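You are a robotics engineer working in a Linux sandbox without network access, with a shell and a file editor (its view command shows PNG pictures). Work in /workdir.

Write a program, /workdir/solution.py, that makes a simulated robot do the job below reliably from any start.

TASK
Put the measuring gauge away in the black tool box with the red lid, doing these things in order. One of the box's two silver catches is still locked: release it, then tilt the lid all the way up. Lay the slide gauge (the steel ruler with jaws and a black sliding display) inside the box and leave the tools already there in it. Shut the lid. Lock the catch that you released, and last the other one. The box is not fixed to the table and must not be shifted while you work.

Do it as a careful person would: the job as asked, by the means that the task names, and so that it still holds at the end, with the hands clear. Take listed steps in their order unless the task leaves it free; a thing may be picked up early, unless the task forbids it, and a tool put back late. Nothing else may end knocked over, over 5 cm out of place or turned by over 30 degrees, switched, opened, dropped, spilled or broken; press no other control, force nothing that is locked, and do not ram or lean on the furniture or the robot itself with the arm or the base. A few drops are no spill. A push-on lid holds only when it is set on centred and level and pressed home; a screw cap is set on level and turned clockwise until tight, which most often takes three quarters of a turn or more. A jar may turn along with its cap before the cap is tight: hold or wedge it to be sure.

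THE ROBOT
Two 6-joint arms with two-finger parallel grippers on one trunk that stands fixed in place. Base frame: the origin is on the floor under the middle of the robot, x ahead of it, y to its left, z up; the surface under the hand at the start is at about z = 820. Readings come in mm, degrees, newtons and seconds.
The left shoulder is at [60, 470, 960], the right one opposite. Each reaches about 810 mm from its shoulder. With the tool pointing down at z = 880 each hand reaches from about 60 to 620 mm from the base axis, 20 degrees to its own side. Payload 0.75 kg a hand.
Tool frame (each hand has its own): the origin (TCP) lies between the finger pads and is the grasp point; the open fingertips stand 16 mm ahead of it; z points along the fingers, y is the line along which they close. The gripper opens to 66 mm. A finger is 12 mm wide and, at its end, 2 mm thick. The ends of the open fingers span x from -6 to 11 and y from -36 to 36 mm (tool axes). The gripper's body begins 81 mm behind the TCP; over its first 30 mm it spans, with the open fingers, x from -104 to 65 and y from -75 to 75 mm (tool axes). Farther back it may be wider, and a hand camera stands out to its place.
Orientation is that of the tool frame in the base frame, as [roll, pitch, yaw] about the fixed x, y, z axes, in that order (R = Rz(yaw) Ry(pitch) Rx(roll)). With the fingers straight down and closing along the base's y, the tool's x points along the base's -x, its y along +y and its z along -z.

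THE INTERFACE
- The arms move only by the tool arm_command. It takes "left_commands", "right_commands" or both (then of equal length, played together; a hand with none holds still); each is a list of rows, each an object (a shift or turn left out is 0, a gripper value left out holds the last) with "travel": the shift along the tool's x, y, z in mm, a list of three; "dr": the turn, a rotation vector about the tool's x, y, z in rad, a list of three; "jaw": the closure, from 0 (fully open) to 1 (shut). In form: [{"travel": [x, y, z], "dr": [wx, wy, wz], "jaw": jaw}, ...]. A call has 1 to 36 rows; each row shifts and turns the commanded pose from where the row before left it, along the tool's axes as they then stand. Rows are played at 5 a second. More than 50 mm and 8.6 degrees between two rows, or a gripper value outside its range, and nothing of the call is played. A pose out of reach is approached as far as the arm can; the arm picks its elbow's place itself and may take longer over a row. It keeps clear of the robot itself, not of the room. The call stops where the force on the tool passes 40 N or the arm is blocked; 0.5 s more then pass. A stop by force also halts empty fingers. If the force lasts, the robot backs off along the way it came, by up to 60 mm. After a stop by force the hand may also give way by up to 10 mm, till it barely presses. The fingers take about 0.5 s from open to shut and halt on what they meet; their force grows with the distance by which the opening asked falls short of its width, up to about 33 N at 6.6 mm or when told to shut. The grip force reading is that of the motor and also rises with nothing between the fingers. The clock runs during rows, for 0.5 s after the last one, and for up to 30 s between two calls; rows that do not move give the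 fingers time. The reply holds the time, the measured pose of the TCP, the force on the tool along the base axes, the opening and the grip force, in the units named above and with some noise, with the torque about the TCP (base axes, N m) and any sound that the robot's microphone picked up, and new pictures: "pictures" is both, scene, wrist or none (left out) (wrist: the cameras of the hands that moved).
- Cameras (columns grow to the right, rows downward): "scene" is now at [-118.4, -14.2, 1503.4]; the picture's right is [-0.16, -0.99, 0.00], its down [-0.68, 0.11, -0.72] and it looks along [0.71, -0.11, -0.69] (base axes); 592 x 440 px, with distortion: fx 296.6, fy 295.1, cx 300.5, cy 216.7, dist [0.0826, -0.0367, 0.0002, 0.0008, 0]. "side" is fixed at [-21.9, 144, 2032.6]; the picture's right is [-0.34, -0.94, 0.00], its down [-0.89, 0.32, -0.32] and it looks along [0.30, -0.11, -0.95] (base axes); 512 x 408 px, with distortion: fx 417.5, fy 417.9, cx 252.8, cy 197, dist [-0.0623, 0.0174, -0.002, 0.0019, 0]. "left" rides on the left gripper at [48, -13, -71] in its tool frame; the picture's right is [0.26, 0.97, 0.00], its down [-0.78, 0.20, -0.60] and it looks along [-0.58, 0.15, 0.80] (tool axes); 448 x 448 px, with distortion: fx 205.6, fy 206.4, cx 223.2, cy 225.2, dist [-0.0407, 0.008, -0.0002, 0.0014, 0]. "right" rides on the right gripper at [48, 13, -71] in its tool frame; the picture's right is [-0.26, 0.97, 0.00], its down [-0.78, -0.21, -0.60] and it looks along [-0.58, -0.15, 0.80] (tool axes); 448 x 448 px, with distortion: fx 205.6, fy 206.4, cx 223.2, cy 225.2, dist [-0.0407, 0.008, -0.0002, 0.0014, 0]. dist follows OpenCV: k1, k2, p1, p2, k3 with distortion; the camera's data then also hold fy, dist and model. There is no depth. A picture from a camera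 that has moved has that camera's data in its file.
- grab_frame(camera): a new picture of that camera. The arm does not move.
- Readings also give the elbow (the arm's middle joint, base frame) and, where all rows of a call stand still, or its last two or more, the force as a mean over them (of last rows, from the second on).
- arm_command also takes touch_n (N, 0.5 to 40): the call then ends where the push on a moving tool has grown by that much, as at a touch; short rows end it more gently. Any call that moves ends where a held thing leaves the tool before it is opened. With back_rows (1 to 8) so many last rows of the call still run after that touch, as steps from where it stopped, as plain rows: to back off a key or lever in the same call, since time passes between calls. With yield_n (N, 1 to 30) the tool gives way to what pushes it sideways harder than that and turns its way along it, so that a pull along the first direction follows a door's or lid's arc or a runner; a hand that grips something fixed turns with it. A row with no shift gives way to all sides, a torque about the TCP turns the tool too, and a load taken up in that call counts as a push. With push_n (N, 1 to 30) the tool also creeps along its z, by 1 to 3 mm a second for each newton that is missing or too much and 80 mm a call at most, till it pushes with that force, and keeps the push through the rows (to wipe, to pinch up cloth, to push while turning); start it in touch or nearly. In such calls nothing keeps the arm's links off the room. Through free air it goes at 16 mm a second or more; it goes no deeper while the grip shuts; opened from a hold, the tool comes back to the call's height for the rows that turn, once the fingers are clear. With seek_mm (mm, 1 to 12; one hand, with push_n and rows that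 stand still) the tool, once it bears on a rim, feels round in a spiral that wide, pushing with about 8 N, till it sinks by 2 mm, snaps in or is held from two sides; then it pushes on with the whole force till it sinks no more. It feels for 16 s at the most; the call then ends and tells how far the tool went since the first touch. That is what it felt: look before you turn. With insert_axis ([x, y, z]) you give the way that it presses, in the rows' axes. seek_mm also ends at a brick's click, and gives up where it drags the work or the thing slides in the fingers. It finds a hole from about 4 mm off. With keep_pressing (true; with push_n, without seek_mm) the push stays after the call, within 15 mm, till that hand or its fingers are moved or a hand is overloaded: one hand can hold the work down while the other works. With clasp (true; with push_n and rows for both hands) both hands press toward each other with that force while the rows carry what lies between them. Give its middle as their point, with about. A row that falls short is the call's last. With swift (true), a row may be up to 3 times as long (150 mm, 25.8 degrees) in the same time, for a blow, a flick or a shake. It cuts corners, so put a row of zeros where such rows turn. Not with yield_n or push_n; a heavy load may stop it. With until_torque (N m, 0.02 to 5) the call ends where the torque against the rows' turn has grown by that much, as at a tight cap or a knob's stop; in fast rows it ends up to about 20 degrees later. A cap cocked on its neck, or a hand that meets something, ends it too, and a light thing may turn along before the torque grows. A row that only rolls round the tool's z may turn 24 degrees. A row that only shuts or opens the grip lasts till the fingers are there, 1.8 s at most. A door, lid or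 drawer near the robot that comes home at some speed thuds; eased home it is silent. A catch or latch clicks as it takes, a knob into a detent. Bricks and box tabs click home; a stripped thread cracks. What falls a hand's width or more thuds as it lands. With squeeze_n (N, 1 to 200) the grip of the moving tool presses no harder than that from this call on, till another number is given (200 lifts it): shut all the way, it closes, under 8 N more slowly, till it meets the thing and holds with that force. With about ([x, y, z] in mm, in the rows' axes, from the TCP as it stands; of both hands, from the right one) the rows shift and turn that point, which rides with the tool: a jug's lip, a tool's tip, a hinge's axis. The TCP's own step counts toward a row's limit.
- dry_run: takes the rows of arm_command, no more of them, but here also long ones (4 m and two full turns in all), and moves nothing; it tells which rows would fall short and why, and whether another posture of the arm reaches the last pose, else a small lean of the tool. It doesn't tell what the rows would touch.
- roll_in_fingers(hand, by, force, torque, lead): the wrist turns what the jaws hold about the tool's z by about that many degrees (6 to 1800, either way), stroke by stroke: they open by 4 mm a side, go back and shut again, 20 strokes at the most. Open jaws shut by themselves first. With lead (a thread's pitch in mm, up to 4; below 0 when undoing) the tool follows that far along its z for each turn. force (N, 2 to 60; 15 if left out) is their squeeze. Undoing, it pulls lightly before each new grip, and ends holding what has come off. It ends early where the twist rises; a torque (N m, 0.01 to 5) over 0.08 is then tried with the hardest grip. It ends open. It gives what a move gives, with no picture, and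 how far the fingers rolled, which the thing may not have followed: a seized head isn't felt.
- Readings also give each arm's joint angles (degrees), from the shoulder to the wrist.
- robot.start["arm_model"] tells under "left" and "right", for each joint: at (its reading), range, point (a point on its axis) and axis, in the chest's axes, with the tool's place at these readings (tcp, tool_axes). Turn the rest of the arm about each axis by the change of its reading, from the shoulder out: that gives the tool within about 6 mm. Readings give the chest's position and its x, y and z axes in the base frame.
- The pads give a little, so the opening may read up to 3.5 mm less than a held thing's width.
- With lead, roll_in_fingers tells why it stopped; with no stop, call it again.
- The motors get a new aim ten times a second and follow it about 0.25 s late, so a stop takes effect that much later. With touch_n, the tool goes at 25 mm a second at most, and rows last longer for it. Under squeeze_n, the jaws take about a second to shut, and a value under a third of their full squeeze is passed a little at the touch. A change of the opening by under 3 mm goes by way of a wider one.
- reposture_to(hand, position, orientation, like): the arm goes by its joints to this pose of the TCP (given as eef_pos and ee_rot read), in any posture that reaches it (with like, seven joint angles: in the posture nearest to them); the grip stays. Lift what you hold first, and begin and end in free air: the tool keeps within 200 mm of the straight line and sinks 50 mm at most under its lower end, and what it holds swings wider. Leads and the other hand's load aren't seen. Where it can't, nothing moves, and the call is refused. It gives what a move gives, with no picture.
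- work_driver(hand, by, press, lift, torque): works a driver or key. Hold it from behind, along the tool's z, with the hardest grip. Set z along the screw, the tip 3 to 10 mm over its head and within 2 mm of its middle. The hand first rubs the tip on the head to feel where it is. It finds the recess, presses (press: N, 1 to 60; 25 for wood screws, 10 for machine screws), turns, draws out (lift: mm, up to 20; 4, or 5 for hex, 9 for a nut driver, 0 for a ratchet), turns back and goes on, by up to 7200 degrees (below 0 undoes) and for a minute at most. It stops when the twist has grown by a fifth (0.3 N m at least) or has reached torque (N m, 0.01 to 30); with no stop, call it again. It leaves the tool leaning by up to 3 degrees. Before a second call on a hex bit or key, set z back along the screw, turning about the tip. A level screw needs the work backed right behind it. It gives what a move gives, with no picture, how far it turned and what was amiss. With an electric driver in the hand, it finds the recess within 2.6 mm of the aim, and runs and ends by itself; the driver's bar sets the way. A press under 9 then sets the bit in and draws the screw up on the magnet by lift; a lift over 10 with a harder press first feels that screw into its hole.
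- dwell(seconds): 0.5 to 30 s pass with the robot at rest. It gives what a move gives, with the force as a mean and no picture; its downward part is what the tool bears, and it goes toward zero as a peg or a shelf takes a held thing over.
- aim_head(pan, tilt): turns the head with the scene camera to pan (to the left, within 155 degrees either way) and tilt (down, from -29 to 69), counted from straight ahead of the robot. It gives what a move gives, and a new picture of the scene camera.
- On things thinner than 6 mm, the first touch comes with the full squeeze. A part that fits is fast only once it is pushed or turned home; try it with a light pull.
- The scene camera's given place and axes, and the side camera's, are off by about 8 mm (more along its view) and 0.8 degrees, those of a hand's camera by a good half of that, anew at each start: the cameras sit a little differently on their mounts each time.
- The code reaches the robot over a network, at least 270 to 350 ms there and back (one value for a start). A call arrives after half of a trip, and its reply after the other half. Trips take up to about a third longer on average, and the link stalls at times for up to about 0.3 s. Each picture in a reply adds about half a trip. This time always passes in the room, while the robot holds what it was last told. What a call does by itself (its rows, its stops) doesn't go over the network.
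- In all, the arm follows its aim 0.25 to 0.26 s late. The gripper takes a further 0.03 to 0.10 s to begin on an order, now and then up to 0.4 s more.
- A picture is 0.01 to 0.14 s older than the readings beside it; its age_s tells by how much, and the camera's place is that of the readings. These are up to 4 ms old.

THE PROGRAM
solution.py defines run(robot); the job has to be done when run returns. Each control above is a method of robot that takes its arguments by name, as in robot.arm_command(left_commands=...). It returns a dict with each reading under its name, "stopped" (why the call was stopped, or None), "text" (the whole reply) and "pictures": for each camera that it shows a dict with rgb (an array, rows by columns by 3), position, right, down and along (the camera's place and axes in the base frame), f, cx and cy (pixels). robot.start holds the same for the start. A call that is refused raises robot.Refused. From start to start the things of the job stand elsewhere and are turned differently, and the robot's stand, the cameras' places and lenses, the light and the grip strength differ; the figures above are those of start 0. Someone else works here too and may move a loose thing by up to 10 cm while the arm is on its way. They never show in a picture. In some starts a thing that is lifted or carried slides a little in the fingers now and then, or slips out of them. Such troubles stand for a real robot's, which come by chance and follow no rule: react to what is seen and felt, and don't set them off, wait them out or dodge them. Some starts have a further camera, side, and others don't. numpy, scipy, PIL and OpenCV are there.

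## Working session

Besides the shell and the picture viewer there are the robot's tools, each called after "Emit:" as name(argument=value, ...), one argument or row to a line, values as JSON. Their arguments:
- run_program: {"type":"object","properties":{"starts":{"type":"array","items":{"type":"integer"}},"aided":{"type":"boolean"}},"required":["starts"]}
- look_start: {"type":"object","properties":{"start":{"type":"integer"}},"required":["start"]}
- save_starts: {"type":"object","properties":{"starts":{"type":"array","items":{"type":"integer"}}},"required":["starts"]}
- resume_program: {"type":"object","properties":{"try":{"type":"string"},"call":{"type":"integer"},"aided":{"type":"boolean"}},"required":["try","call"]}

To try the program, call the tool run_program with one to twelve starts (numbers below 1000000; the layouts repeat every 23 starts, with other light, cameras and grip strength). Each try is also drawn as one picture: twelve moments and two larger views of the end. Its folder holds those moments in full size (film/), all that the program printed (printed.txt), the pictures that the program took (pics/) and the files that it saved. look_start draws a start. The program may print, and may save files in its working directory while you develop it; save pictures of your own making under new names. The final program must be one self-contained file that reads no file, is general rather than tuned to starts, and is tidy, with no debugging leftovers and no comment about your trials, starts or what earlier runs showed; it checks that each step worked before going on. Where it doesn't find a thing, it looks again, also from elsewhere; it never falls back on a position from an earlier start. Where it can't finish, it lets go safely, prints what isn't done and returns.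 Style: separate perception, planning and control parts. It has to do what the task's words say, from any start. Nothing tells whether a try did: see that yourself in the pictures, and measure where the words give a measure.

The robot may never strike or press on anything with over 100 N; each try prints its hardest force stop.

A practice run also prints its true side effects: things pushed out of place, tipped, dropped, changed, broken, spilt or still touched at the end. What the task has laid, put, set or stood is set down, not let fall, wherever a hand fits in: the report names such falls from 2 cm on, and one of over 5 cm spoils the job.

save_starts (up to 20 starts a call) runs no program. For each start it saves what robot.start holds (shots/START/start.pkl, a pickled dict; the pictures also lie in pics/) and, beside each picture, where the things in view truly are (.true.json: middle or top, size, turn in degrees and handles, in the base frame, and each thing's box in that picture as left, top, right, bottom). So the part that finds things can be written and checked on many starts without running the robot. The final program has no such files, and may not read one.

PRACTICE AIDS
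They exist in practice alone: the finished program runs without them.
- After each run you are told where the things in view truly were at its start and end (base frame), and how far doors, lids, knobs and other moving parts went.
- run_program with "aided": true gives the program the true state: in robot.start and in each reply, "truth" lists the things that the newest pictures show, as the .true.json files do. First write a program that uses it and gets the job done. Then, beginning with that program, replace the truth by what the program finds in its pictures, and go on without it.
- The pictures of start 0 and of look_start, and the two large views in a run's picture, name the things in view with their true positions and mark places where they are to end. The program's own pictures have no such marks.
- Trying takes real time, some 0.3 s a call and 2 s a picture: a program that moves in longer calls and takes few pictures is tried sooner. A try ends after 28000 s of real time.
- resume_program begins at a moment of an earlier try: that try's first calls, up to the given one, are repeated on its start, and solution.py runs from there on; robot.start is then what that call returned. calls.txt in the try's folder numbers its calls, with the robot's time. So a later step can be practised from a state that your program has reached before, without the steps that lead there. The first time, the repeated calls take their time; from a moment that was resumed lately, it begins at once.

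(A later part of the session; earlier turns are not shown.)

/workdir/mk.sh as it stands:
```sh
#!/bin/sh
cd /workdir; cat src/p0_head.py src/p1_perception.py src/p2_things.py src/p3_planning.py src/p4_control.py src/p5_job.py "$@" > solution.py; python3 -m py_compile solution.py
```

```bash
cd /workdir && cat src/p3_planning.py
```

```text
# ======================================================================================
# Planning: room for the arms, routes, and the choice of hands and poses
# ======================================================================================

def placed(point, spot, axes):
    """The pose of a tool with these axes whose given point lies at a spot."""
    return pose(spot, axes) @ pose(-np.asarray(point))


def backed(tool, back=0.0, rise=0.0):
    """A tool's pose, drawn back along the fingers and raised."""
    return pose(rise * Z) @ tool @ pose(-back * Z)


def hollowed(block, open_end):
    """The five walls of a block that is open at its bottom (0) or top (1)."""
    for axis, end in itertools.product(range(3), (0, 1)):
        if (axis, end) != (2, open_end):
            inward = np.eye(3)[axis] * (block.high - block.low - FLOOR_Z)
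            yield block._replace(low=block.low + end * inward, high=block.high - (1 - end) * inward)


def gaps_between(centres, radii, other_centres, other_radii):
    """For each set in a stack of sets of balls, its least distance from some other balls."""
    gaps = (cdist(centres.reshape(-1, 3), other_centres) - other_radii).min(1)
    return (gaps.reshape(centres.shape[:2]) - radii).min(1)


class Scene:
    """What is known of the room, in the box frame, and how much room it leaves the arms."""

    TABLE = Block(pose(), np.array([-2e3, -2e3, -50]), np.array([2e3, 2e3, 0]), OUTSIDE)
    # Behind the box and to its left, the table is taken to be covered with low things.
    CLUTTER = [Block(pose(), np.array([200, -200, 0]), np.array([2e3, 2e3, 90]), OUTSIDE),
               Block(pose(), np.array([0, 215, 0]), np.array([2e3, 2e3, 80]), OUTSIDE)]
    LINK_RADIUS = 42.0
    BETWEEN_ARMS = 30.0

    def __init__(self, calibration, joints):
        self.calibration = calibration
        self.joints = joints
        self.lid = 0.0
        self.catches = dict.fromkeys(SIDES)
        self.tall_things = []
        self.loads = dict.fromkeys(SIDES, np.zeros((0, 4)))
        self.hands = {side: hand_balls(side) for side in SIDES}

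    def obstacles(self, lid):
        body, top, *fittings = box_blocks(np.clip(lid, 0, LID_OPEN), self.catches)
        return [*hollowed(body, 1), *hollowed(top, 0), *fittings, self.TABLE, *self.CLUTTER, *self.tall_things]

    def links(self, side, joints):
        """Centres of balls along the upper arm and along the forearm, for a stack of postures."""
        arm = self.calibration.kinematics[side]
        elbow, wrist = np.swapaxes(arm.bones(joints), 0, 1)
        return [carry(inverse(self.calibration.box()), np.linspace(start, end, 9, axis=1))
                for start, end in ((arm.shoulder, elbow), (elbow, wrist))]

    def balls(self, side, joints, fingers):
        """Centres and radii of the forearm and hand, with or without the fingers and their load."""
        hand = np.vstack([self.hands[side]] + [finger_balls(FULL_OPENING), self.loads[side]] * fingers)
        forearm = self.links(side, joints)[1]
        return (np.hstack([forearm, carry(self.calibration.tool(side, joints), hand[:, :3])]),
                np.r_[np.full(forearm.shape[1], self.LINK_RADIUS), hand[:, 3]])

    def clearance(self, side, joints, fingers=True, lid=None):
        """The arm's distance from everything else, for a stack of postures."""
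        centres, radii = self.balls(side, joints, fingers)
        other = other_side(side)
        other_centres, other_radii = self.balls(other, self.joints[other][None], True)
        gaps = [gaps_between(centres, radii, other_centres[0, ::3], other_radii[::3]) - self.BETWEEN_ARMS]
        for block in self.obstacles(self.lid if lid is None else lid):
            local = carry(inverse(block.frame), centres)
            outside = np.maximum(block.low - local, local - block.high)
            gaps.append((np.linalg.norm(outside.clip(0), axis=-1) + outside.max(-1).clip(None, 0) - radii).min(1))
        if fingers and len(self.loads[side]):
            apart = centres[:, None, -len(self.loads[side]):] - self.links(side, joints)[0][:, :, None]
            gaps.append(np.linalg.norm(apart, axis=-1).min((1, 2)) - 2 * self.LINK_RADIUS)
        return np.min(gaps, 0)

    def strain(self, side, joints):
        """How awkward postures are; infinite where the arm cannot work in them."""
        arm = self.calibration.kinematics[side]
        spare = np.degrees(np.minimum(joints - arm.low, arm.high - joints)).min(-1)
        elbow, wrist = np.degrees(joints[..., arm.ELBOW]), np.degrees(joints[..., arm.WRIST])
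        cost = ((55 - elbow).clip(0) / 15) ** 2 + ((20 - spare).clip(0) / 12) ** 2 + ((35 - wrist).clip(0) / 15) ** 2
        return np.where((spare > 4) & (elbow > 26) & (wrist > 14), cost, np.inf)

    def effort(self, side, tools, fingers=False, lid=None):
        """How awkward and how cramped each of a stack of tool poses is."""
        joints = self.calibration.joints_for(side, tools)
        cost = self.strain(side, joints)
        fine = np.isfinite(cost)
        if fine.any():
            room = self.clearance(side, joints[fine], fingers, lid)
            cost[fine] += np.where(room > 6, ((28 - room).clip(0) / 10) ** 2, np.inf)
        return cost


def other_side(side):
    return "left" if side == "right" else "right"


def plan_route(scene, side, goal):
    """Postures by which an arm gets to the goal (a posture) with room to spare."""
    start, calibration = scene.joints[side], scene.calibration
    if not np.isfinite(scene.strain(side, goal)):
        raise Trouble(f"a pose is out of the {side} arm's reach")
    ends = calibration.tool(side, np.array([start, goal]))
    stops = calibration.joints_for(side, [backed(end, back, rise) for end in ends
                                          for back in (0, 70) for rise in (0, 60, 130, 200, 270)])
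    nodes = np.array([start, goal, calibration.kinematics[side].rest, *stops[np.isfinite(scene.strain(side, stops))]])
    room_at_ends = scene.clearance(side, nodes[:2])

    def length(a, b):
        return np.linalg.norm((nodes[a] - nodes[b]) * [450, 450, 350, 150, 200, 100])

    @functools.lru_cache(None)
    def is_clear(a, b):
        joints = np.linspace(nodes[a], nodes[b], int(length(a, b) / 15) + 2)
        from_ends = cdist(calibration.tool(side, joints)[:, :3, 3], ends[:, :3, 3])
        return np.all(scene.clearance(side, joints) > (room_at_ends - 6 + 0.15 * from_ends).min(1).clip(None, 35))

    routes = [(0, *via, 1) for count in range(3) for via in itertools.permutations(range(2, len(nodes)), count)]
    for route in sorted(routes, key=lambda route: sum(map(length, route, route[1:]))):
        if all(map(is_clear, route, route[1:])):
            return nodes[list(route[1:])]
    raise Trouble(f"the {side} arm has no clear way")


def cheapest(options, cost, what):
    options = list(options)
    costs = [cost(option) for option in options]
    if not np.isfinite(costs).any():
        raise Trouble(f"no hand has reach and room to {what}")
    return options[int(np.argmin(costs))]


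class Stroke(namedtuple("Stroke", "side point frame_at spot axes_at price")):
    """A point of a hand that follows a spot of a turning part."""

    def at(self, angle, back=0.0, rise=0.0):
        return backed(placed(self.point, carry(self.frame_at(angle), self.spot), self.axes_at(angle)), back, rise)

    def arc(self, start, end):
        return [self.at(angle) for angle in np.linspace(start, end, int(abs(end - start) / 4) + 2)[1:]]


def steady(axes):
    return lambda angle: axes


def facing_box(side, skew, dip):
    """Axes of a hand in front of the box that closes level and points inward from its own side."""
    yaw = -SIDES[side] * skew
    return tool_axes(heading(yaw, dip), heading(yaw + 90))


def catch_lookouts(scene, catch):
    """Hands and poses from which to look down on a catch, the best first."""
    for x, y, z in ((-170, 80, 250), (-150, 105, 205), (-200, 60, 290)):
        tools = [placed(FINGERTIP, (x, SIDES[catch] * y, z), facing_box(catch, skew, dip))
                 for dip in (70, 60) for skew in (0, 20, 40)]
        cost = scene.effort(catch, tools, fingers=True) + 0.3 * np.arange(len(tools))
        if np.isfinite(cost).any():
            yield catch, tools[cost.argmin()]


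def plan_release(scene, catch):
    """The shut fingertips press the catch's lip from above and lead it outward."""
    strokes = (Stroke(side, FINGERTIP, functools.partial(catch_frame, catch), (-19, 0, 46),
                      steady(facing_box(side, skew, dip)), skew / 40 + (70 - dip) / 20 + 2 * (side != catch))
               for side in SIDES for skew in (0, 15, 30) for dip in (70, 60))
    return cheapest(strokes, lambda s: s.price + scene.effort(s.side, [s.at(0, 45), s.at(0), s.at(CATCH_OPEN)]).max(),
                    f"release the {catch} catch")


def plan_lock(scene, catch):
    """The upper edge of the shut fingers lifts the catch's lip from below."""
    strokes = (Stroke(side, (-6.4, 5.3 * SIDES[side], 3), functools.partial(catch_frame, catch), (-27, 0, 41),
                      steady(facing_box(side, skew, dip)), abs(skew - 20) / 20 + abs(dip - 20) / 5 + 2 * (side != catch))
               for side in SIDES for skew in (10, 20, 30, 40) for dip in (20, 25))
    return cheapest(strokes, lambda s: s.price + scene.effort(s.side, [s.at(80, 45), s.at(80), s.at(0)]).max(),
                    f"lock the {catch} catch")


HANDOVER = 19.0
STAND_OFF = 70.0


def plan_lid(scene):
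    """Two strokes of open hands: one lifts the tab a little, the other forks the lid's end wall."""

    def lifters(side):
        for skew, up in itertools.product((10, 20, 30, 40), (1, -1)):
            yield Stroke(side, FINGERTIP - up * FULL_OPENING / 2 * Y, lid_frame, (-108.5, 0, TAB_UNDER_Z),
                         steady(tool_axes(heading(-SIDES[side] * skew, 8), up * Z)),
                         abs(skew - 20) / 20 + (up == SIDES[side]))

    def forks(side):
        def axes_at(skews, up, angle):
            yaw = -SIDES[side] * (90 - np.interp(angle, (HANDOVER, LID_OPEN), skews))
            return tool_axes(heading(yaw), up * lid_frame(angle)[:3, 2])

        for x, first, last, up in itertools.product((-55, -25), (0, 20), (0, 15, 30), (1, -1)):
            yield Stroke(side, FINGERTIP - 30 * Z, lid_frame, (x, SIDES[side] * BOX_HALF[1], (RIM_Z + LID_TOP_Z) / 2),
                         functools.partial(axes_at, (first, last), up), (first + last) / 60 + (x + 55) / 40)

    def cost(stroke, angles):
        tools = np.array([[stroke.at(angle), stroke.at(angle, STAND_OFF * (angle in (angles[0], angles[-1])))]
                          for angle in angles])
        turns = np.diff(scene.calibration.joints_for(stroke.side, tools[:, 0]), axis=0)
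        if not np.all(np.abs(turns) < 1.5):
            return np.inf
        return stroke.price + max(scene.effort(stroke.side, pair, lid=angle).max() for pair, angle in zip(tools, angles))

    def team(side):
        chosen = [min(((cost(stroke, angles), stroke) for stroke in strokes), key=lambda pair: pair[0])
                  for strokes, angles in ((lifters(side), (0, HANDOVER)),
                                          (forks(other_side(side)), np.linspace(HANDOVER, LID_OPEN, 4)))]
        return tuple(zip(*chosen))

    return cheapest(map(team, SIDES), lambda option: sum(option[0]), "move the lid")[1]


def plan_overlook(scene, spot, sides=SIDES):
    """A hand, and a pose from which its camera looks down along the box's length at a spot."""
    options = [(side, placed(FINGERTIP, (spot[0], spot[1] + SIDES[side] * (150 - dip), 205),
                             tool_axes(heading(-SIDES[side] * yaw, dip), SIDES[side] * X)), (80 - dip) / 10)
               for side in sides for dip in (80, 70, 60) for yaw in (90, 60)]
    return cheapest(options, lambda o: o[2] + scene.effort(o[0], [o[1]], fingers=True)[0], "look there")[:2]


Carriage = namedtuple("Carriage", "side grasp place")
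HOVER = (60.0, 15.0)
OVER_THE_RIM = (110.0, 55.0)
OVER_THE_FLOOR = (0.0, 38.0)
RELAY_PRICE = 12.0


def gauge_grasps():
    """Tool poses in the gauge's frame that pinch its slider, and a price for each."""
    tilt, lean, flip = np.transpose(list(itertools.product(range(-30, 31, 10), (0, 12, -12), (0, 180))))
    height = 1.5 + 0.08 * np.abs(tilt) + 0.3 * np.abs(lean)
    tools = (pose(GRASP_X * X + height[:, None] * Z) @ turned(X, lean) @ turned(Y, tilt) @ turned(Z, flip)
             @ placed(FINGERTIP, (0, 0, 0), tool_axes(-Z, Y)))
    return tools, (tilt / 20) ** 2 + np.abs(lean) / 3


def freest(places, clutter, count):
    """The places for the gauge where least lies under it, and a price for each."""
    places = np.array([pose(spot) @ turned(Z, yaw) for *spot, yaw in places])
    under = clutter(carry(places, gauge_balls()[:, :3]))
    prices = 30 * under.mean(1) + 20 * under.max(1)
    best = np.argsort(prices)[:count]
    return places[best], prices[best]


def plan_carriage(scene, gauge, floor_clutter, table_clutter):
    """Which hand takes the gauge, how, and where to: into the box, or else to the table within better reach."""
    grasps, grasp_prices = gauge_grasps()

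    def efforts(places, approaches):
        """Indexed by hand, place and grasp."""
        tools = (places[:, None] @ grasps).reshape(-1, 4, 4)
        result = np.zeros((len(SIDES), len(tools)))
        for cost, side in zip(result, SIDES):
            for approach in ((0, 0), *approaches):
                fine = np.isfinite(cost)
                cost[fine] = np.maximum(cost[fine], scene.effort(side, backed(tools[fine], *approach)))
        return result.reshape(len(SIDES), len(places), len(grasps))

    def best(costs, places):
        hand, place, grasp = np.unravel_index(costs.argmin(), costs.shape)
        return costs.min(), Carriage(list(SIDES)[hand], grasps[grasp], places[place])

    taking = efforts(gauge[None], [HOVER]) + grasp_prices
    beds, bed_prices = map(np.concatenate, zip(*(
        freest(itertools.product(range(-15, 16, 5), range(-60, 61, 10), [FLOOR_Z], (yaw - 6, yaw, yaw + 6)),
               floor_clutter, 25) for yaw in (90, -90))))
    laying = efforts(beds, [OVER_THE_FLOOR, OVER_THE_RIM]) + bed_prices[:, None]
    options = [best(taking + laying, beds)]
    if options[0][0] > RELAY_PRICE:
        spots, spot_prices = freest(itertools.product(range(-260, 61, 40), range(-400, 401, 50), [0], range(0, 360, 45)),
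                                    table_clutter, 150)
        at_spots = efforts(spots, [HOVER])
        onward = (at_spots + grasp_prices + laying.min(1, keepdims=True)).min((0, 2))
        options.append(best(taking + at_spots + (spot_prices + onward + RELAY_PRICE)[:, None], spots))
    return cheapest(options, lambda option: option[0], "carry the gauge")[1]
```

```bash
cd /workdir && cat src/p4_control.py; cat src/p5_job.py
```

```text
# ======================================================================================
# Control
# ======================================================================================

# Paces, in mm to a row of a command.
BRISK, STEADY, GENTLE = 25.0, 10.0, 4.0
OPEN, SHUT = 0.0, 1.0


class Stopped(Trouble):
    """The robot ended a move early."""


def size_of(step, pace):
    """How many rows a step takes at this pace."""
    return max(np.linalg.norm(step[:3]) / pace, np.degrees(np.linalg.norm(step[3:])) / min(6.0, pace / 2))


class Servo:
    """Turns one arm's postures into rows.  Each joint's command leads it by as much as it is seen to lag."""

    # The usual lead of a joint that turns up, and of one that turns down.
    USUAL_LEAD = np.radians([[0.15, 0.0, 0.25, 0.1, 0.1, 0.1], [-0.15, -1.4, -0.7, -0.1, -0.35, -0.1]])
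    MOST_LEARNED = np.radians(1.5)
    DEAD_BAND = np.radians(0.06)

    def __init__(self, side, kinematics, reply):
        self.side, self.kinematics = side, kinematics
        self.learned = np.zeros((2, 6))
        self.falling = np.zeros(6, bool)
        self.start_over(reply)

    def read(self, reply):
        roll, pitch, yaw = reply[self.side + "_ee_rot"]
        self.reading = pose(reply[self.side + "_eef_pos"]) @ turned(Z, yaw) @ turned(Y, pitch) @ turned(X, roll)
        self.joints = self.kinematics.solve(self.reading)

    def start_over(self, reply):
        self.read(reply)
        self.aim, self.wanted = self.reading, self.joints

    def waypoints(self, postures, pace):
        """One posture for each row, on the way through the given ones."""
        result = []
        for start, end in zip([self.wanted, *postures], postures):
            tools = self.kinematics.tool(np.linspace(start, end, 7))
            count = 6 * max(size_of(step_between(a, b), pace) for a, b in zip(tools, tools[1:]))
            result.extend(np.linspace(start, end, int(count) + 2)[1:])
        return result

    def rows_to(self, joints):
        turning = np.abs(joints - self.wanted) > self.DEAD_BAND
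        self.falling = np.where(turning, joints < self.wanted, self.falling)
        self.wanted = np.where(turning | ((joints < self.wanted) == self.falling), joints, self.wanted)
        start, self.aim = self.aim, self.kinematics.tool(joints + np.choose(self.falling, self.USUAL_LEAD + self.learned))
        whole = step_between(start, self.aim)
        parts = int(max(np.linalg.norm(whole[:3]) / 45, np.linalg.norm(whole[3:]) / 0.14)) + 1
        aims = [start @ nudge(whole * part / parts) for part in range(parts + 1)]
        return [{"travel": step[:3].tolist(), "dr": step[3:].tolist()} for step in map(step_between, aims, aims[1:])]

    def learn(self):
        """Takes up how far the joints fell short in a free move."""
        share = np.where([~self.falling, self.falling], 0.8, 0.3)
        self.learned = np.clip(self.learned + share * (self.wanted - self.joints), -self.MOST_LEARNED, self.MOST_LEARNED)
        self.wanted = self.joints


class Rig:
    """The robot, moved and read in the box frame."""

    ROWS_IN_A_CALL = 36
    STILL = {"travel": [0.0, 0.0, 0.0]}

    def __init__(self, robot):
        self.robot, self.reply = robot, robot.start
        self.kinematics = {side: Kinematics(robot.start, side) for side in SIDES}
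        self.servos = {side: Servo(side, self.kinematics[side], robot.start) for side in SIDES}
        self.mounts, self.backdrops = ({side: [] for side in SIDES} for _ in range(2))
        self.head = robot.start["head pan, tilt"]
        self.calibration = Calibration(self.kinematics, self.search_box())
        self.scene = Scene(self.calibration, {side: servo.joints for side, servo in self.servos.items()})
        self.sounds = []
        for side in SIDES:
            self.learn_mount(side, robot.start)
        self.head_view(self.reply)

    def tool(self, side):
        return self.calibration.tool(side, self.servos[side].joints)

    def opening(self, side):
        return self.reply[side + "_opening"]

    def take(self, reply):
        self.reply = reply
        self.sounds.append(str(reply.get("heard")))
        for side, servo in self.servos.items():
            before = servo.reading
            servo.read(reply)
            step = step_between(before, servo.reading)
            self.calibration.arm_moved(side, np.linalg.norm(step[:3]) + 200 * np.linalg.norm(step[3:]))
            self.scene.joints[side] = servo.joints

    def send(self, side, rows, **options):
        self.take(self.robot.arm_command(**{side + "_commands": rows}, **options))
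        if self.reply["stopped"] or "out of reach" in self.reply["text"]:
            self.servos[side].start_over(self.reply)
            raise Stopped(f"the {side} arm was stopped: {self.reply['stopped'] or 'out of reach'}")

    def play(self, side, postures, pace, pressing=False):
        servo, rows = self.servos[side], []
        for joints in servo.waypoints(postures, pace):
            if len(rows) > self.ROWS_IN_A_CALL - 4:
                self.send(side, rows)
                rows = []
            rows += servo.rows_to(joints)
        self.send(side, rows)
        if not pressing:
            servo.learn()

    def move(self, side, tools, pace=STEADY, pressing=False):
        """Moves a tool through poses on straight lines."""
        path = []
        for start, end in zip([self.tool(side), *tools], tools):
            step = step_between(start, end)
            path += [start @ nudge(step * part) for part in np.linspace(0, 1, int(size_of(step, BRISK)) + 2)[1:]]
        postures = self.calibration.joints_for(side, path)
        if not np.all(np.abs(np.diff([self.servos[side].joints, *postures], axis=0)) < 1):
            raise Trouble(f"the {side} arm cannot follow a path")
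        self.play(side, postures, pace, pressing)

    def settle(self, side, tool, tolerance=1.5):
        """Corrects a tool in free air until its fingertips are where a pose puts them."""
        for _ in range(4):
            if np.linalg.norm(carry(self.tool(side), FINGERTIP) - carry(tool, FINGERTIP)) < tolerance:
                break
            self.move(side, [tool], GENTLE)

    def travel(self, side, tool):
        self.travel_to_posture(side, self.calibration.joints_for(side, tool))

    def park(self, side):
        rest = self.kinematics[side].rest
        if np.abs(self.servos[side].joints - rest).max() > 0.05:
            self.travel_to_posture(side, rest)

    def travel_to_posture(self, side, joints):
        try:
            self.play(side, plan_route(self.scene, side, joints), BRISK)
        except Stopped:
            if len(self.scene.loads[side]):
                raise
            self.play(side, plan_route(self.scene, side, joints), STEADY)

    def grip(self, side, jaw):
        self.send(side, [{"jaw": jaw}, self.STILL, self.STILL])

    def search_box(self):
        pan, tilt = self.head
        for turn in (0, 30, -30, 60, -60):
            if turn:
                self.reply = self.robot.aim_head(pan=pan + turn, tilt=tilt)
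            picture = Picture(self.reply["pictures"]["scene"])
            box = find_shut_box(picture, picture.stated_pose, TABLE_Z)
            if box is not None:
                return box
        raise Trouble("the tool box is nowhere to be seen")

    def learn_mount(self, side, reply):
        """Finds a hand's camera on its tool.  The brightest of several pictures sets the dark fingers off best."""
        data = reply["pictures"][side]
        self.backdrops[side].append(data["rgb"])
        picture = Picture({**data, "rgb": np.max(self.backdrops[side], 0)})
        stated = inverse(self.servos[side].reading) @ picture.stated_pose
        self.mounts[side].append(fit_mount(picture, stated, reply[side + "_opening"]))

    def mount(self, side):
        return max(self.mounts[side], key=lambda fit: fit[1])[0]

    def hide_arm(self, picture, camera, side):
        centres, radii = self.scene.balls(side, self.servos[side].joints[None], fingers=True)
        picture.hide_balls(carry(inverse(camera), centres[0]), radii + 8)

    def head_view(self, reply, lid_doubt=0.0):
        picture = Picture(reply["pictures"]["scene"])
        return self.view(picture, functools.partial(self.calibration.head_camera, picture.stated_pose), SIDES, lid_doubt)

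    def look_with_head(self, spot, lid_doubt=0.0):
        x, y, z = carry(self.calibration.box(), spot) - self.robot.start["pictures"]["scene"]["position"]
        self.take(self.robot.aim_head(pan=yaw_of((x, y)), tilt=min(yaw_of((np.hypot(x, y), -z)), 65.0)))
        return self.head_view(self.reply, lid_doubt)

    def look(self, side, lid_doubt=0.0):
        """A picture by a hand's camera, from which the calibration learns."""
        self.send(side, [self.STILL], pictures="wrist")
        if self.opening(side) > FULL_OPENING - 3 and len(self.mounts[side]) < 3:
            self.learn_mount(side, self.reply)
        picture, mount = Picture(self.reply["pictures"][side]), self.mount(side)
        for hull in both_fingers(FINGER_HULL, self.opening(side)):
            picture.hide(carry(inverse(mount), hull), 5)
        return self.view(picture, lambda state=None: self.calibration.tool(side, self.servos[side].joints, state) @ mount,
                         [other_side(side)], lid_doubt)

    def view(self, picture, camera_of, arms_in_view, lid_doubt):
        for side in arms_in_view:
            self.hide_arm(picture, camera_of(), side)
        fit = self.calibration.absorb(picture, camera_of, self.scene.lid, lid_doubt, self.scene.catches)
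        return View(picture, camera_of(), fit)


# ======================================================================================
# The job
# ======================================================================================

LOCKED_BELOW, RELEASED_ABOVE = 5.0, 45.0
ATTEMPTS = 3


class Job:
    def __init__(self, robot):
        self.rig = Rig(robot)
        self.scene = self.rig.scene

    def inspect_catch(self, catch):
        """Looks at a catch from above, and gives its angle."""
        self.scene.catches[catch] = None
        for side, tool in catch_lookouts(self.scene, catch):
            self.rig.travel(side, tool)
            if self.rig.opening(side) < FULL_OPENING - 3:
                self.rig.grip(side, OPEN)
            view = self.rig.look(side)
            angle, score = measure_catch(view.picture, view.camera, catch)
            if is_good(view.fit) and score > 0.4:
                self.scene.catches[catch] = angle
                return angle
        raise Trouble(f"the {catch} catch cannot be made out")

    def release_catch(self, catch):
        rig = self.rig
        for _ in range(ATTEMPTS):
            stroke, angle = plan_release(self.scene, catch), self.scene.catches[catch]
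            side = stroke.side
            rig.travel(side, stroke.at(0, 45))
            rig.grip(side, SHUT)
            rig.move(side, [stroke.at(angle, rise=14)])
            rig.look(side)
            rig.move(side, [stroke.at(angle, rise=6)], GENTLE)
            rig.move(side, [stroke.at(angle)], GENTLE)
            for start, end in itertools.pairwise(np.linspace(angle, CATCH_OPEN - 3, 5)):
                rig.move(side, stroke.arc(start, end), GENTLE)
            rig.move(side, [pose(-25 * X) @ stroke.at(CATCH_OPEN, rise=15), stroke.at(CATCH_OPEN, 80)])
            rig.calibration.box_may_have_moved(2)
            if self.inspect_catch(catch) > RELEASED_ABOVE:
                return
        raise Trouble(f"the {catch} catch does not open")

    def lock_catch(self, catch):
        rig = self.rig
        for attempt in range(ATTEMPTS):
            stroke = plan_lock(self.scene, catch)
            side = stroke.side
            rig.travel(side, stroke.at(80, 50))
            rig.look(side)
            rig.grip(side, SHUT)
            rig.move(side, [pose(-22 * X) @ stroke.at(80)])
            rig.settle(side, pose(-22 * X) @ stroke.at(80))
            rig.move(side, [stroke.at(80), stroke.at(70)], GENTLE)
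            rig.sounds.clear()
            for start, end in itertools.pairwise([70, 55, 40, 26, 17, *range(12, -4 - 3 * attempt, -3)]):
                rig.move(side, stroke.arc(start, end), GENTLE)
                if end < 20 and any("click" in sound for sound in rig.sounds):
                    break
            rig.move(side, [pose(-40 * X) @ stroke.at(10)])
            rig.calibration.box_may_have_moved(2)
            self.scene.catches[catch] = None
            if self.inspect_catch(catch) < LOCKED_BELOW:
                return
        raise Trouble(f"the {catch} catch does not lock")

    def lid_seen_by(self, side):
        fit = self.rig.look(side, lid_doubt=3).fit
        if is_good(fit):
            self.scene.lid = fit.lid
        return self.scene.lid

    def engage(self, stroke, angle):
        """Slides the open fingers round the lid from their place of waiting."""
        rig, side = self.rig, stroke.side
        rig.move(side, [stroke.at(angle, 45)])
        rig.look(side, lid_doubt=2.0 if self.scene.lid else 0.0)
        rig.move(side, [stroke.at(angle, 38)], GENTLE)
        rig.settle(side, stroke.at(angle, 38), 2.5)
        rig.move(side, [stroke.at(angle, 8)], GENTLE * 1.5)
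        rig.move(side, [stroke.at(angle)], GENTLE)

    def swing_lid(self, stroke, start, end):
        for a, b in itertools.pairwise(np.linspace(start, end, int(abs(end - start) / 15) + 3)):
            self.rig.move(stroke.side, stroke.arc(a, b), GENTLE * 1.5)

    def open_lid(self):
        rig = self.rig
        lifter, fork = plan_lid(self.scene)
        rig.travel(fork.side, fork.at(HANDOVER, STAND_OFF))
        rig.look(fork.side)
        rig.travel(lifter.side, lifter.at(-3, STAND_OFF))
        rig.look(lifter.side)
        self.engage(lifter, -3)
        self.swing_lid(lifter, -3, HANDOVER)
        self.scene.lid = HANDOVER
        angle = self.lid_seen_by(fork.side)
        self.engage(fork, angle)
        self.swing_lid(lifter, HANDOVER, HANDOVER - 7)
        rig.move(lifter.side, [lifter.at(HANDOVER - 7, STAND_OFF)])
        self.swing_lid(fork, angle, LID_OPEN)
        self.scene.lid = LID_OPEN
        rig.move(fork.side, [fork.at(LID_OPEN, STAND_OFF)])
        rig.calibration.box_may_have_moved(2)
        self.lid_seen_by(fork.side)
        for side in SIDES:
            rig.park(side)

    def shut_lid(self):
        rig = self.rig
        lifter, fork = plan_lid(self.scene)
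        rig.travel(fork.side, fork.at(LID_OPEN, STAND_OFF))
        angle = self.lid_seen_by(fork.side)
        rig.travel(lifter.side, lifter.at(HANDOVER - 7, STAND_OFF))
        self.engage(fork, angle)
        self.swing_lid(fork, angle, HANDOVER)
        self.scene.lid = HANDOVER - 4
        angle = self.lid_seen_by(lifter.side)
        self.engage(lifter, angle - 3)
        self.swing_lid(lifter, angle - 3, angle + 4)
        rig.move(fork.side, [fork.at(HANDOVER, STAND_OFF)])
        self.swing_lid(lifter, angle + 4, -3)
        self.scene.lid = 0.0
        rig.move(lifter.side, [lifter.at(-3, STAND_OFF)])
        rig.calibration.box_may_have_moved(2)
        for side in SIDES:
            rig.park(side)

    def views_of_table(self, side):
        """Ever more views in which the gauge may show, the handiest first."""
        rig = self.rig
        yield rig.look(side)
        yield rig.look_with_head((0, -300, 0))
        rig.park(side)
        for y in (-300, 300):
            yield rig.look_with_head((0, y, 0))
        for spot in ((0, 0), (-80, -400), (80, -330), (-200, -100), (-200, 100), (-80, 330)):
            try:
                yield self.overlook(spot)[1]
            except Trouble:
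                continue

    def overlook(self, spot):
        for side in SIDES:
            self.rig.park(side)
        side, tool = plan_overlook(self.scene, spot)
        self.rig.travel(side, tool)
        return side, self.rig.look(side)

    def search_gauge(self, side):
        for view in self.views_of_table(side):
            self.scene.tall_things = self.scene.tall_things or find_bottle(view)
            gauge = find_gauge(view)
            if gauge is not None:
                return gauge
        raise Trouble("the gauge is nowhere to be seen")

    def holds_gauge(self, side):
        return abs(self.rig.opening(side) - SLIDER_WIDTH + 2) < 6

    def pick(self, carriage, gauge):
        """Takes the gauge up, unless it turns out to lie elsewhere."""
        rig, (side, grasp, _) = self.rig, carriage
        rig.park(other_side(side))
        rig.travel(side, backed(gauge @ grasp, *HOVER))
        for rise in (24, 4, None):
            seen = find_gauge(rig.look(side))
            if seen is None or size_of(step_between(gauge, seen), 25) > (2 if rise == 24 else 0.8):
                rig.move(side, [backed(gauge @ grasp, *HOVER)])
                return False
            if rise:
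                gauge = seen
                rig.move(side, [backed(gauge @ grasp, rise=rise)], STEADY if rise > 10 else GENTLE)
        rig.move(side, [backed(gauge @ grasp, rise=-4)], GENTLE, pressing=True)
        rig.grip(side, SHUT)
        if self.holds_gauge(side):
            self.scene.loads[side] = np.c_[carry(inverse(grasp), gauge_balls()[:, :3]), gauge_balls()[:, 3]]
            rig.move(side, [backed(gauge @ grasp, rise=15)], GENTLE)
            rig.look(side)
        else:
            rig.grip(side, OPEN)
        rig.move(side, [backed(gauge @ grasp, *HOVER)])
        return self.holds_gauge(side)

    def lay(self, carriage):
        rig, (side, grasp, place) = self.rig, carriage
        tool = place @ grasp
        rig.travel(side, backed(tool, *(OVER_THE_RIM if is_in_box(place[:3, 3]) else HOVER)))
        rig.look(side)
        rig.move(side, [backed(tool, *OVER_THE_FLOOR)])
        rig.look(side)
        rig.move(side, [backed(tool, rise=10)], GENTLE)
        rig.move(side, [backed(tool, rise=-6)], GENTLE, pressing=True)
        rig.grip(side, 0.3)
        self.scene.loads[side] = np.zeros((0, 4))
        rig.move(side, [backed(tool, *OVER_THE_FLOOR)], GENTLE * 1.5)
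        rig.move(side, [backed(tool, *OVER_THE_RIM)])
        rig.grip(side, OPEN)

    def stow_gauge(self):
        rig = self.rig
        view = rig.look_with_head((0, -200, 0))
        self.scene.tall_things, table = find_bottle(view) or find_bottle(rig.look("right")), map_table(view)
        side, view = self.overlook((-10, 0))
        floor = map_box_floor(view)
        laid = False
        for _ in range(10):
            gauge = self.search_gauge(side)
            if laid and is_in_box(gauge[:3, 3]):
                return
            carriage = plan_carriage(self.scene, gauge, floor, table)
            side, laid = carriage.side, self.pick(carriage, gauge)
            if laid:
                self.lay(carriage)
        raise Trouble("the gauge cannot be got into the box")
```

```bash
cd /workdir && cat src/x_log.py src/e7.py src/e6.py; cat my/mont.py my/viz.py my/lay.py my/t_g.py; ./mk.sh src/e7.py src/x_log.py; ls my
```

```text
import pickle,builtins,sys,time,traceback
LOG=[];OUT=open('out.txt','w');NCALL=[0]
def fm(x):
    if isinstance(x,np.ndarray): return str(np.round(x,1).tolist()).replace(' ','')
    return round(float(x),2) if isinstance(x,(float,np.floating)) else x
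def say(*a): builtins.print(*map(fm,a),file=OUT,flush=True)
def where():
    st=[f for f in traceback.extract_stack() if f.name not in('where','_take','_view','send','play','_play','run','_run','<module>','travel_to_posture','<lambda>') and 'solution' in f.filename]
    return '>'.join(f.name for f in st[-3:])
TR={}
def truthline(r):
    for t in r.get('truth',[]):TR[t['name']]=t
    if 'truth' not in r: return ''
    T={t['name']:t for t in r['truth']}
    return ' '.join('%s%s'%(n[0],T[n]['now']) for n in('left catch','right catch','tool box lid') if n in T)+' '+' '.join('%d,%d'%tuple(T[n]['pivot'][:2]) for n in('left catch','right catch') if n in T)+(' G%d,%d,%d'%tuple(T['slide gauge']['centre'])+' y%s t%s'%(T['slide gauge']['yaw'],T['slide gauge']['tilt']) if 'slide gauge' in T else '')
_take0=Rig.take
def _take(self,reply):
    NCALL[0]+=1;_take0(self,reply)
    if reply.get('heard') or reply['stopped']: say('   !!',NCALL[0],reply.get('heard'),reply['stopped'])
    extra=[l[:150] for l in reply['text'].split('\n') if l and not l.startswith(('t:','left_','right_','chest','head pan','left joints','right joints','stops so','heard'))]
    if extra: say('   ??',extra)
Rig.take=_take
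_play0=Rig.play
def _play(self,side,postures,pace,pressing=False):
    _play0(self,side,postures,pace,pressing);s=self.servos[side]
    tip=carry(self.tool(side),FINGERTIP);want=carry(self.calibration.tool(side,postures[-1]),FINGERTIP)
    LOG.append(dict(n=NCALL[0],kind='move',side=side,q=s.joints,want=postures[-1],cmd=s.kinematics.solve(s.aim),falling=s.falling,tool=self.tool(side),truth=self.reply.get('truth'),where=where()))
    say(NCALL[0],where(),side[0],tip.round().astype(int),'e',tip-want,'F',np.round(self.reply[side+'_contact_force']).astype(int),truthline(self.reply))
Rig.play=_play
_view0=Rig.view
def _view(self,picture,camera_of,arms,lid_doubt):
    side=other_side(arms[0]) if len(arms)==1 else None
    a=carry(self.tool(side),FINGERTIP) if side else camera_of()[:3,3];c0=camera_of();cal0=(self.calibration.state.copy(),self.calibration.spread.copy())
    v=_view0(self,picture,camera_of,arms,lid_doubt)
    b=carry(self.tool(side),FINGERTIP) if side else camera_of()[:3,3]
    LOG.append(dict(n=NCALL[0],kind='view',side=side,pic=self.reply['pictures'][side or 'scene'],hidden=np.packbits(picture.hidden),camera=v.camera,camera0=c0,cal0=cal0,first_box=self.calibration.first_box,joints=dict(self.scene.joints),mount=self.mount(side) if side else None,opening=self.opening(side) if side else 0,fit=tuple(v.fit),lid=self.scene.lid,lid_doubt=lid_doubt,catches=dict(self.scene.catches),box=self.calibration.box(),tool=self.tool(side) if side else None,truth=self.reply.get('truth'),where=where()))
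    say(NCALL[0],where(),'VIEW',(side or 'h')[0],'fit %.2f %d lid %.1f jump'%(v.fit.share,v.fit.count,v.fit.lid),b-a,'box',self.calibration.box()[:2,3],'%.1f'%yaw_of(self.calibration.box()[:3,0]))
    return v
Rig.view=_view
def traced(name,show):
    f=globals()[name]
    def g(*a,**k):
        r=f(*a,**k);say('   ',name,*show(r));return r
    globals()[name]=g
traced('measure_catch',lambda r:r)
traced('fit_mount',lambda r:(r[0][:3,3],r[1]))
traced('find_gauge',lambda g:[None] if g is None else (g[:3,3],yaw_of(g[:3,0])))
traced('plan_carriage',lambda c:(c.side,'point',c.grasp[:3,2]*10,'x',c.grasp[:3,0]*10,'place',c.place[:3,3],yaw_of(c.place[:3,0])))
traced('find_bottle',lambda b:[b[0].frame[:2,3]] if b else [None])
_grip0=Rig.grip
def _grip(self,side,*a,**k):
    _grip0(self,side,*a,**k);say(NCALL[0],'grip',a,self.opening(side),self.reply[side+'_grasp_force'],carry(self.tool(side),FINGERTIP),truthline(self.reply))
Rig.grip=_grip
_run=run
def run(robot):
    t=time.process_time();LOG.append(dict(kind='start',n=0,start={k:v for k,v in robot.start.items() if k!='pictures'}))
    try:_run(robot)
    except Exception: say(traceback.format_exc());raise
    finally: say('cpu',time.process_time()-t);pickle.dump(LOG,open('log.pkl','wb'))
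def run(robot):
    j=Job(robot)
    j.inspect_catch('right');j.rig.park('right');j.inspect_catch('left');j.release_catch('left')
    j.open_lid();j.stow_gauge()
def run(robot):
    j=Job(robot)
    j.inspect_catch('right');j.rig.park('right');j.inspect_catch('left');j.release_catch('left')
    j.open_lid();j.rig.look_with_head([0,-100,0],3);j.shut_lid();j.lock_catch('left');j.rig.park('left');j.lock_catch('right');j.rig.park('right')
import cv2,sys,numpy as np
def mont(files,out,cols=3,scale=1.0,crop=None,label=True):
    ims=[]
    for f in files:
        im=cv2.imread(f) if isinstance(f,str) else f
        if crop: im=im[crop[1]:crop[3],crop[0]:crop[2]]
        im=cv2.resize(im,None,fx=scale,fy=scale,interpolation=cv2.INTER_CUBIC if scale>1 else cv2.INTER_AREA)
        if label and isinstance(f,str): cv2.putText(im,'/'.join(f.split('/')[-3:]).replace('/pics',''),(3,12),0,0.4,(0,255,255),1)
        ims.append(im)
    h=max(i.shape[0] for i in ims);w=max(i.shape[1] for i in ims)
    rows=(len(ims)+cols-1)//cols
    M=np.zeros((rows*h,cols*w,3),np.uint8)
    for k,i in enumerate(ims):
        M[k//cols*h:k//cols*h+i.shape[0],k%cols*w:k%cols*w+i.shape[1]]=i
    cv2.imwrite(out,M)
if __name__=='__main__':
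    mont(sys.argv[4:],sys.argv[1],int(sys.argv[2]),float(sys.argv[3]))
def overlay(P,camera,lid,cs,s=2,gamma=.7):
    im=cv2.resize((255*(P.rgb[...,::-1]/255.)**gamma).astype(np.uint8),None,fx=s,fy=s,interpolation=cv2.INTER_CUBIC)
    o=box_outline(P,camera,lid,cs)
    if len(o.points)<2: return im
    f,g=search_across(o.pixels,o.normals,2.5,outline_strength(P,o),2.5)
    for q,x,k in zip(o.pixels,np.linalg.norm(f-o.pixels,axis=1),g): cv2.circle(im,tuple(np.round((q+.5)*s-.5).astype(int)),1,(0,255,0) if x<1 and k else (255,0,0),-1)
    return im
import json,glob,numpy as np
def truth(s):
    T={}
    for f in glob.glob(f'shots/{s}/pics/*.true.json'):
        j=json.load(open(f))
        for t in (j if isinstance(j,list) else j.get('things',[])): T[t['name']]=t
    return T
if __name__=='__main__':
  for s in range(23):
    T=truth(s)
    if s==0: print(T['slide gauge'],T['sliding jaw'],T['spray bottle'])
    b=np.array(T['tool box lid']['pivot'][:2])-[102,0];g=T['slide gauge'];j=np.array(T['sliding jaw']['centre'][:2]) if 'sliding jaw' in T else np.array(g['centre'][:2])
    bo=np.array(T['spray bottle']['centre'][:2]) if 'spray bottle' in T else np.array([0,0])
    print(s,'box',b,'dR %d'%np.linalg.norm(b-[60,-470]),'gauge',g['centre'][:2],[v for k,v in g.items() if 'turn' in k or 'yaw' in k],'slider',j,'dR %d'%np.linalg.norm(j-[60,-470]),'gapbox %d'%np.linalg.norm(np.maximum(np.abs(j-b)-[100,200],0)),'bottle',bo,'%d'%np.linalg.norm(bo-j))
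import pickle,sys,time
sys.path.insert(0,'my')
from lay import truth
exec(''.join(open(f'src/{f}.py').read() for f in('p0_head','p1_perception','p2_things','p3_planning','p4_control')))
class R: pass
for s in range(int(sys.argv[1]),int(sys.argv[2])):
    r=R();r.start=pickle.load(open(f'shots/{s}/start.pkl','rb'));T=truth(s);g=T['slide gauge'];rig=Rig(r)
    b=np.array(T['tool box lid']['pivot'])-[102,0,120]
    G=pose(np.array([*g['centre'][:2],820])-b)@turned(Z,g['yaw'])@pose([0,15,0])
    rig.send=lambda *a,**k:None
    out=[]
    for v in (rig.head_view(r.start),rig.look('right')):
        t=time.time();D=find_digits(v,12);F=sorted([fit_gauge(v,d) for d in D[:4]],key=lambda f:-f[1])
        B=find_bottle(v)
        out.append('%s %s | bottle %s'%([round(float(f[1]),2) for f in F],(step_between(G,F[0][0])*[1,1,1,57,57,57])[[0,1,5]].round() if F else None,((B[0].frame[:2,3]+b[:2])-(T['spray bottle']['centre'][:2] if 'spray bottle' in T else np.zeros(2))).round() if B else None))
    print(s,' || '.join(out),'%.1f'%(time.time()-t))
a.png
b.png
boxfit.py
c.png
cat.py
fing.py
fit0.py
g1.py
kin.pkl
kin.py
kin2.py
kin3.py
kin4.py
lag.py
lay.py
m1.png
m2.png
m3.png
mont.py
t2.py
t3.py
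t4.py
t_cat.py
t_g.py
t_per.py
t_plan.py
trk.py
viz.py
zoom.py
```

View /workdir/start0/pics/000_scene.png

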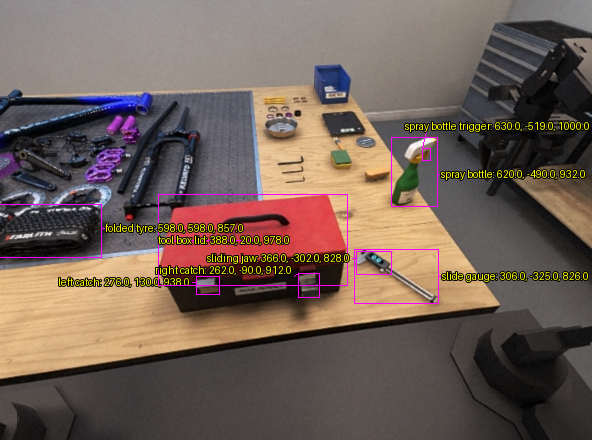

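```bash
cd /workdir && OMP_NUM_THREADS=1 timeout 300 python3 my/t_g.py 0 12
```

```text
0 [0.62] [-3.  8. -3.] | bottle [-12.  16.] || [0.64] [-0.  2.  0.] | bottle [-6.  7.] 0.2
1 [0.65] [-9.  6. -0.] | bottle [-12.  14.] || [0.65] [-13.  23.  -0.] | bottle [-14.  -9.] 0.3
2 [0.58] [ 1.  6. -1.] | bottle [ 655. -521.] || [0.59] [ 7. 11. -5.] | bottle [ 657. -566.] 0.3
3 [0.7] [ 3.  6. -0.] | bottle [-12.  18.] || [0.55] [-4.  4. -0.] | bottle [-6.  2.] 0.3
4 [0.71] [ 3.  4. -1.] | bottle [-11.  15.] || [0.58] [ 5. 10.  0.] | bottle [11.  9.] 0.2
5 [0.62] [ 3.  1. -0.] | bottle [-11.  12.] || [] None | bottle [-1.  9.] 0.1
6 [0.64] [-2.  3. -0.] | bottle [-14.  18.] || [0.65] [ 2. -4. -1.] | bottle [2. 2.] 0.3
7 [0.59] [-2.  6. -1.] | bottle [-12.  14.] || [0.67] [-5.  5. -0.] | bottle [-5.  5.] 0.2
8 [0.63] [ 3.  4. -0.] | bottle [-10.  13.] || [0.63] [-1.  2. -2.] | bottle [-8. -2.] 0.3
9 [0.61] [ 2. 11. -0.] | bottle [-13.  16.] || [] None | bottle [10. -1.] 0.1
10 [0.75] [2. 2. 0.] | bottle [ 758. -427.] || [0.6] [-16.  -0.   2.] | bottle [ 734. -416.] 0.3
11 [0.6] [ 3.  5. -3.] | bottle [-10.  13.] || [0.66] [-4.  0. -0.] | bottle [-4.  5.] 0.3
```

Emit:
run_program(
  starts=[0,2,5],
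  aided=true,
)

```text
start 0: the program ran to its end; ended at 214 s after 81 calls; force stops 0; side effects: none; picture: runs/011_start0/film.png
truly, at the start (base frame, mm): left catch middle [276.0, 130.0, 938.0], turned to 0.1 degrees (shut 0.0, open 70.0); tool box lid middle [388.0, 20.0, 978.0], turned to -0.0 degrees (shut 0.0, open 105.0); slide gauge middle [306.0, -325.0, 826.0], turned -143.0 degrees; right catch middle [262.0, -90.0, 912.0], turned to 70.0 degrees (shut 0.0, open 70.0); spray bottle trigger middle [630.0, -519.0, 1000.0], turned to -0.0 degrees (shut 0.0, open 20.0); sliding jaw middle [366.0, -302.0, 828.0], slid to 0.0 (shut 0.0, open 125.0); spray bottle middle [620.0, -490.0, 932.0], turned 110.0 degrees; folded tyre middle [598.0, 598.0, 857.0], turned -91.0 degrees
truly, at the end (base frame, mm): left catch middle [262.0, 130.0, 912.0], turned to 70.0 degrees (shut 0.0, open 70.0); tool box lid middle [556.0, 20.0, 1031.0], turned to 105.0 degrees (shut 0.0, open 105.0); slide gauge middle [417.0, 52.0, 830.0], turned 84.0 degrees; tool box top [390.0, 20.0, 824.0], turned -90.0 degrees; right catch middle [262.0, -90.0, 912.0], turned to 70.0 degrees (shut 0.0, open 70.0); tool box middle [389.0, 20.0, 882.0], turned -90.0 degrees; sliding jaw middle [394.0, -7.0, 832.0], slid to 0.0 (shut 0.0, open 125.0); insulating tape middle [410.0, -110.0, 833.0], turned -90.0 degrees; grip paste tin middle [340.0, -125.0, 837.0], turned -90.0 degrees; torque wrench middle [450.0, 28.0, 840.0], turned -90.0 degrees; tape measure middle [350.0, 170.0, 857.0], turned -90.0 degrees; 4 mm hex key middle [790.0, -130.0, 822.0], turned -90.0 degrees; folded tyre middle [598.0, 598.0, 857.0], turned -91.0 degrees
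truly, parts that move: left catch turns from 0 (shut) to 70 (open) degrees: 0.1 at the start, 0.1 to 70 on the way, 70 at the end; tool box lid turns from 0 (shut) to 105 (open) degrees: -0 at the start, -0 to 105 on the way, 105 at the end; right catch turns from 0 (shut) to 70 (open) degrees: 70 at the start, 70 to 70 on the way, 70 at the end; spray bottle trigger turns from 0 (shut) to 20 (open) degrees: -0 at the start, -0 to -0 on the way, -0 at the end; sliding jaw slides from 0 (shut) to 125 (open) mm: 0 at the start, 0 to 0 on the way, 0 at the end; red rebound knob turns from 0 (shut) to 180 (open) degrees: 0 at the start, 0 to 0 on the way, 0 at the end

start 2: the program ran to its end; ended at 232 s after 85 calls; force stops 0; side effects: none; picture: runs/011_start2/film.png
truly, at the start (base frame, mm): left catch middle [396.0, 140.0, 938.0], turned to 0.1 degrees (shut 0.0, open 70.0); tool box lid middle [508.0, 30.0, 978.0], turned to -0.0 degrees (shut 0.0, open 105.0); slide gauge middle [345.0, -483.0, 826.0], turned -120.0 degrees; right catch middle [382.0, -80.0, 912.0], turned to 70.0 degrees (shut 0.0, open 70.0); sliding jaw middle [390.0, -439.0, 828.0], slid to 0.0 (shut 0.0, open 125.0); spray bottle trigger middle [680.0, -569.0, 1000.0], turned to -0.0 degrees (shut 0.0, open 20.0)
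truly, at the end (base frame, mm): left catch middle [382.0, 140.0, 912.0], turned to 70.0 degrees (shut 0.0, open 70.0); tool box lid middle [676.0, 30.0, 1031.0], turned to 105.0 degrees (shut 0.0, open 105.0); slide gauge middle [531.0, 32.0, 840.0], turned 93.0 degrees; tool box top [510.0, 30.0, 824.0], turned -90.0 degrees; right catch middle [382.0, -80.0, 912.0], turned to 70.0 degrees (shut 0.0, open 70.0); sliding jaw middle [516.0, -24.0, 847.0], slid to 6.0 (shut 0.0, open 125.0); insulating tape middle [530.0, -100.0, 833.0], turned -90.0 degrees; tool box middle [509.0, 30.0, 882.0], turned -90.0 degrees; grip paste tin middle [460.0, -115.0, 837.0], turned -90.0 degrees; torque wrench middle [570.0, 38.0, 840.0], turned -89.0 degrees; tape measure middle [470.0, 180.0, 857.0], turned -90.0 degrees; thru axle middle [710.0, 283.0, 864.0], turned -41.0 degrees; 4 mm hex key middle [910.0, -120.0, 822.0], turned -90.0 degrees
truly, parts that move: left catch turns from 0 (shut) to 70 (open) degrees: 0.1 at the start, 0.1 to 70 on the way, 70 at the end; tool box lid turns from 0 (shut) to 105 (open) degrees: -0 at the start, -0 to 105 on the way, 105 at the end; right catch turns from 0 (shut) to 70 (open) degrees: 70 at the start, 70 to 70 on the way, 70 at the end; sliding jaw slides from 0 (shut) to 125 (open) mm: 0 at the start, 0 to 6 on the way, 6 at the end; spray bottle trigger turns from 0 (shut) to 20 (open) degrees: -0 at the start, -0 to -0 on the way, -0 at the end; red rebound knob turns from 0 (shut) to 180 (open) degrees: 0 at the start, 0 to 0 on the way, 0 at the end

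start 5: the program ran to its end; ended at 223 s after 84 calls; force stops 0; side effects: none; picture: runs/011_start5/film.png
truly, at the start (base frame, mm): left catch middle [255.0, 180.0, 938.0], turned to 0.1 degrees (shut 0.0, open 70.0); tool box lid middle [367.0, 70.0, 978.0], turned to -0.0 degrees (shut 0.0, open 105.0); slide gauge middle [534.0, -281.0, 826.0], turned 14.0 degrees; right catch middle [241.0, -40.0, 912.0], turned to 70.0 degrees (shut 0.0, open 70.0); spray bottle trigger middle [680.0, -469.0, 1000.0], turned to -0.0 degrees (shut 0.0, open 20.0); sliding jaw middle [470.0, -279.0, 828.0], slid to 0.0 (shut 0.0, open 125.0); spray bottle middle [670.0, -440.0, 932.0], turned 110.0 degrees
truly, at the end (base frame, mm): left catch middle [241.0, 180.0, 912.0], turned to 70.0 degrees (shut 0.0, open 70.0); tool box lid middle [535.0, 70.0, 1031.0], turned to 105.0 degrees (shut 0.0, open 105.0); slide gauge middle [392.0, 105.0, 830.0], turned 83.0 degrees; tool box top [369.0, 70.0, 824.0], turned -90.0 degrees; right catch middle [241.0, -40.0, 912.0], turned to 70.0 degrees (shut 0.0, open 70.0); tool box middle [368.0, 70.0, 882.0], turned -90.0 degrees; sliding jaw middle [368.0, 46.0, 832.0], slid to 0.0 (shut 0.0, open 125.0); insulating tape middle [389.0, -60.0, 833.0], turned -90.0 degrees; grip paste tin middle [319.0, -75.0, 837.0], turned -90.0 degrees; torque wrench middle [429.0, 78.0, 840.0], turned -90.0 degrees; tape measure middle [329.0, 220.0, 857.0], turned -90.0 degrees; 4 mm hex key middle [769.0, -80.0, 822.0], turned -90.0 degrees
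truly, parts that move: left catch turns from 0 (shut) to 70 (open) degrees: 0.1 at the start, 0.1 to 70 on the way, 70 at the end; tool box lid turns from 0 (shut) to 105 (open) degrees: -0 at the start, -0 to 105 on the way, 105 at the end; right catch turns from 0 (shut) to 70 (open) degrees: 70 at the start, 70 to 70 on the way, 70 at the end; spray bottle trigger turns from 0 (shut) to 20 (open) degrees: -0 at the start, -0 to -0 on the way, -0 at the end; sliding jaw slides from 0 (shut) to 125 (open) mm: 0 at the start, 0 to 0 on the way, 0 at the end; red rebound knob turns from 0 (shut) to 180 (open) degrees: 0 at the start, 0 to 0 on the way, 0 at the end
```

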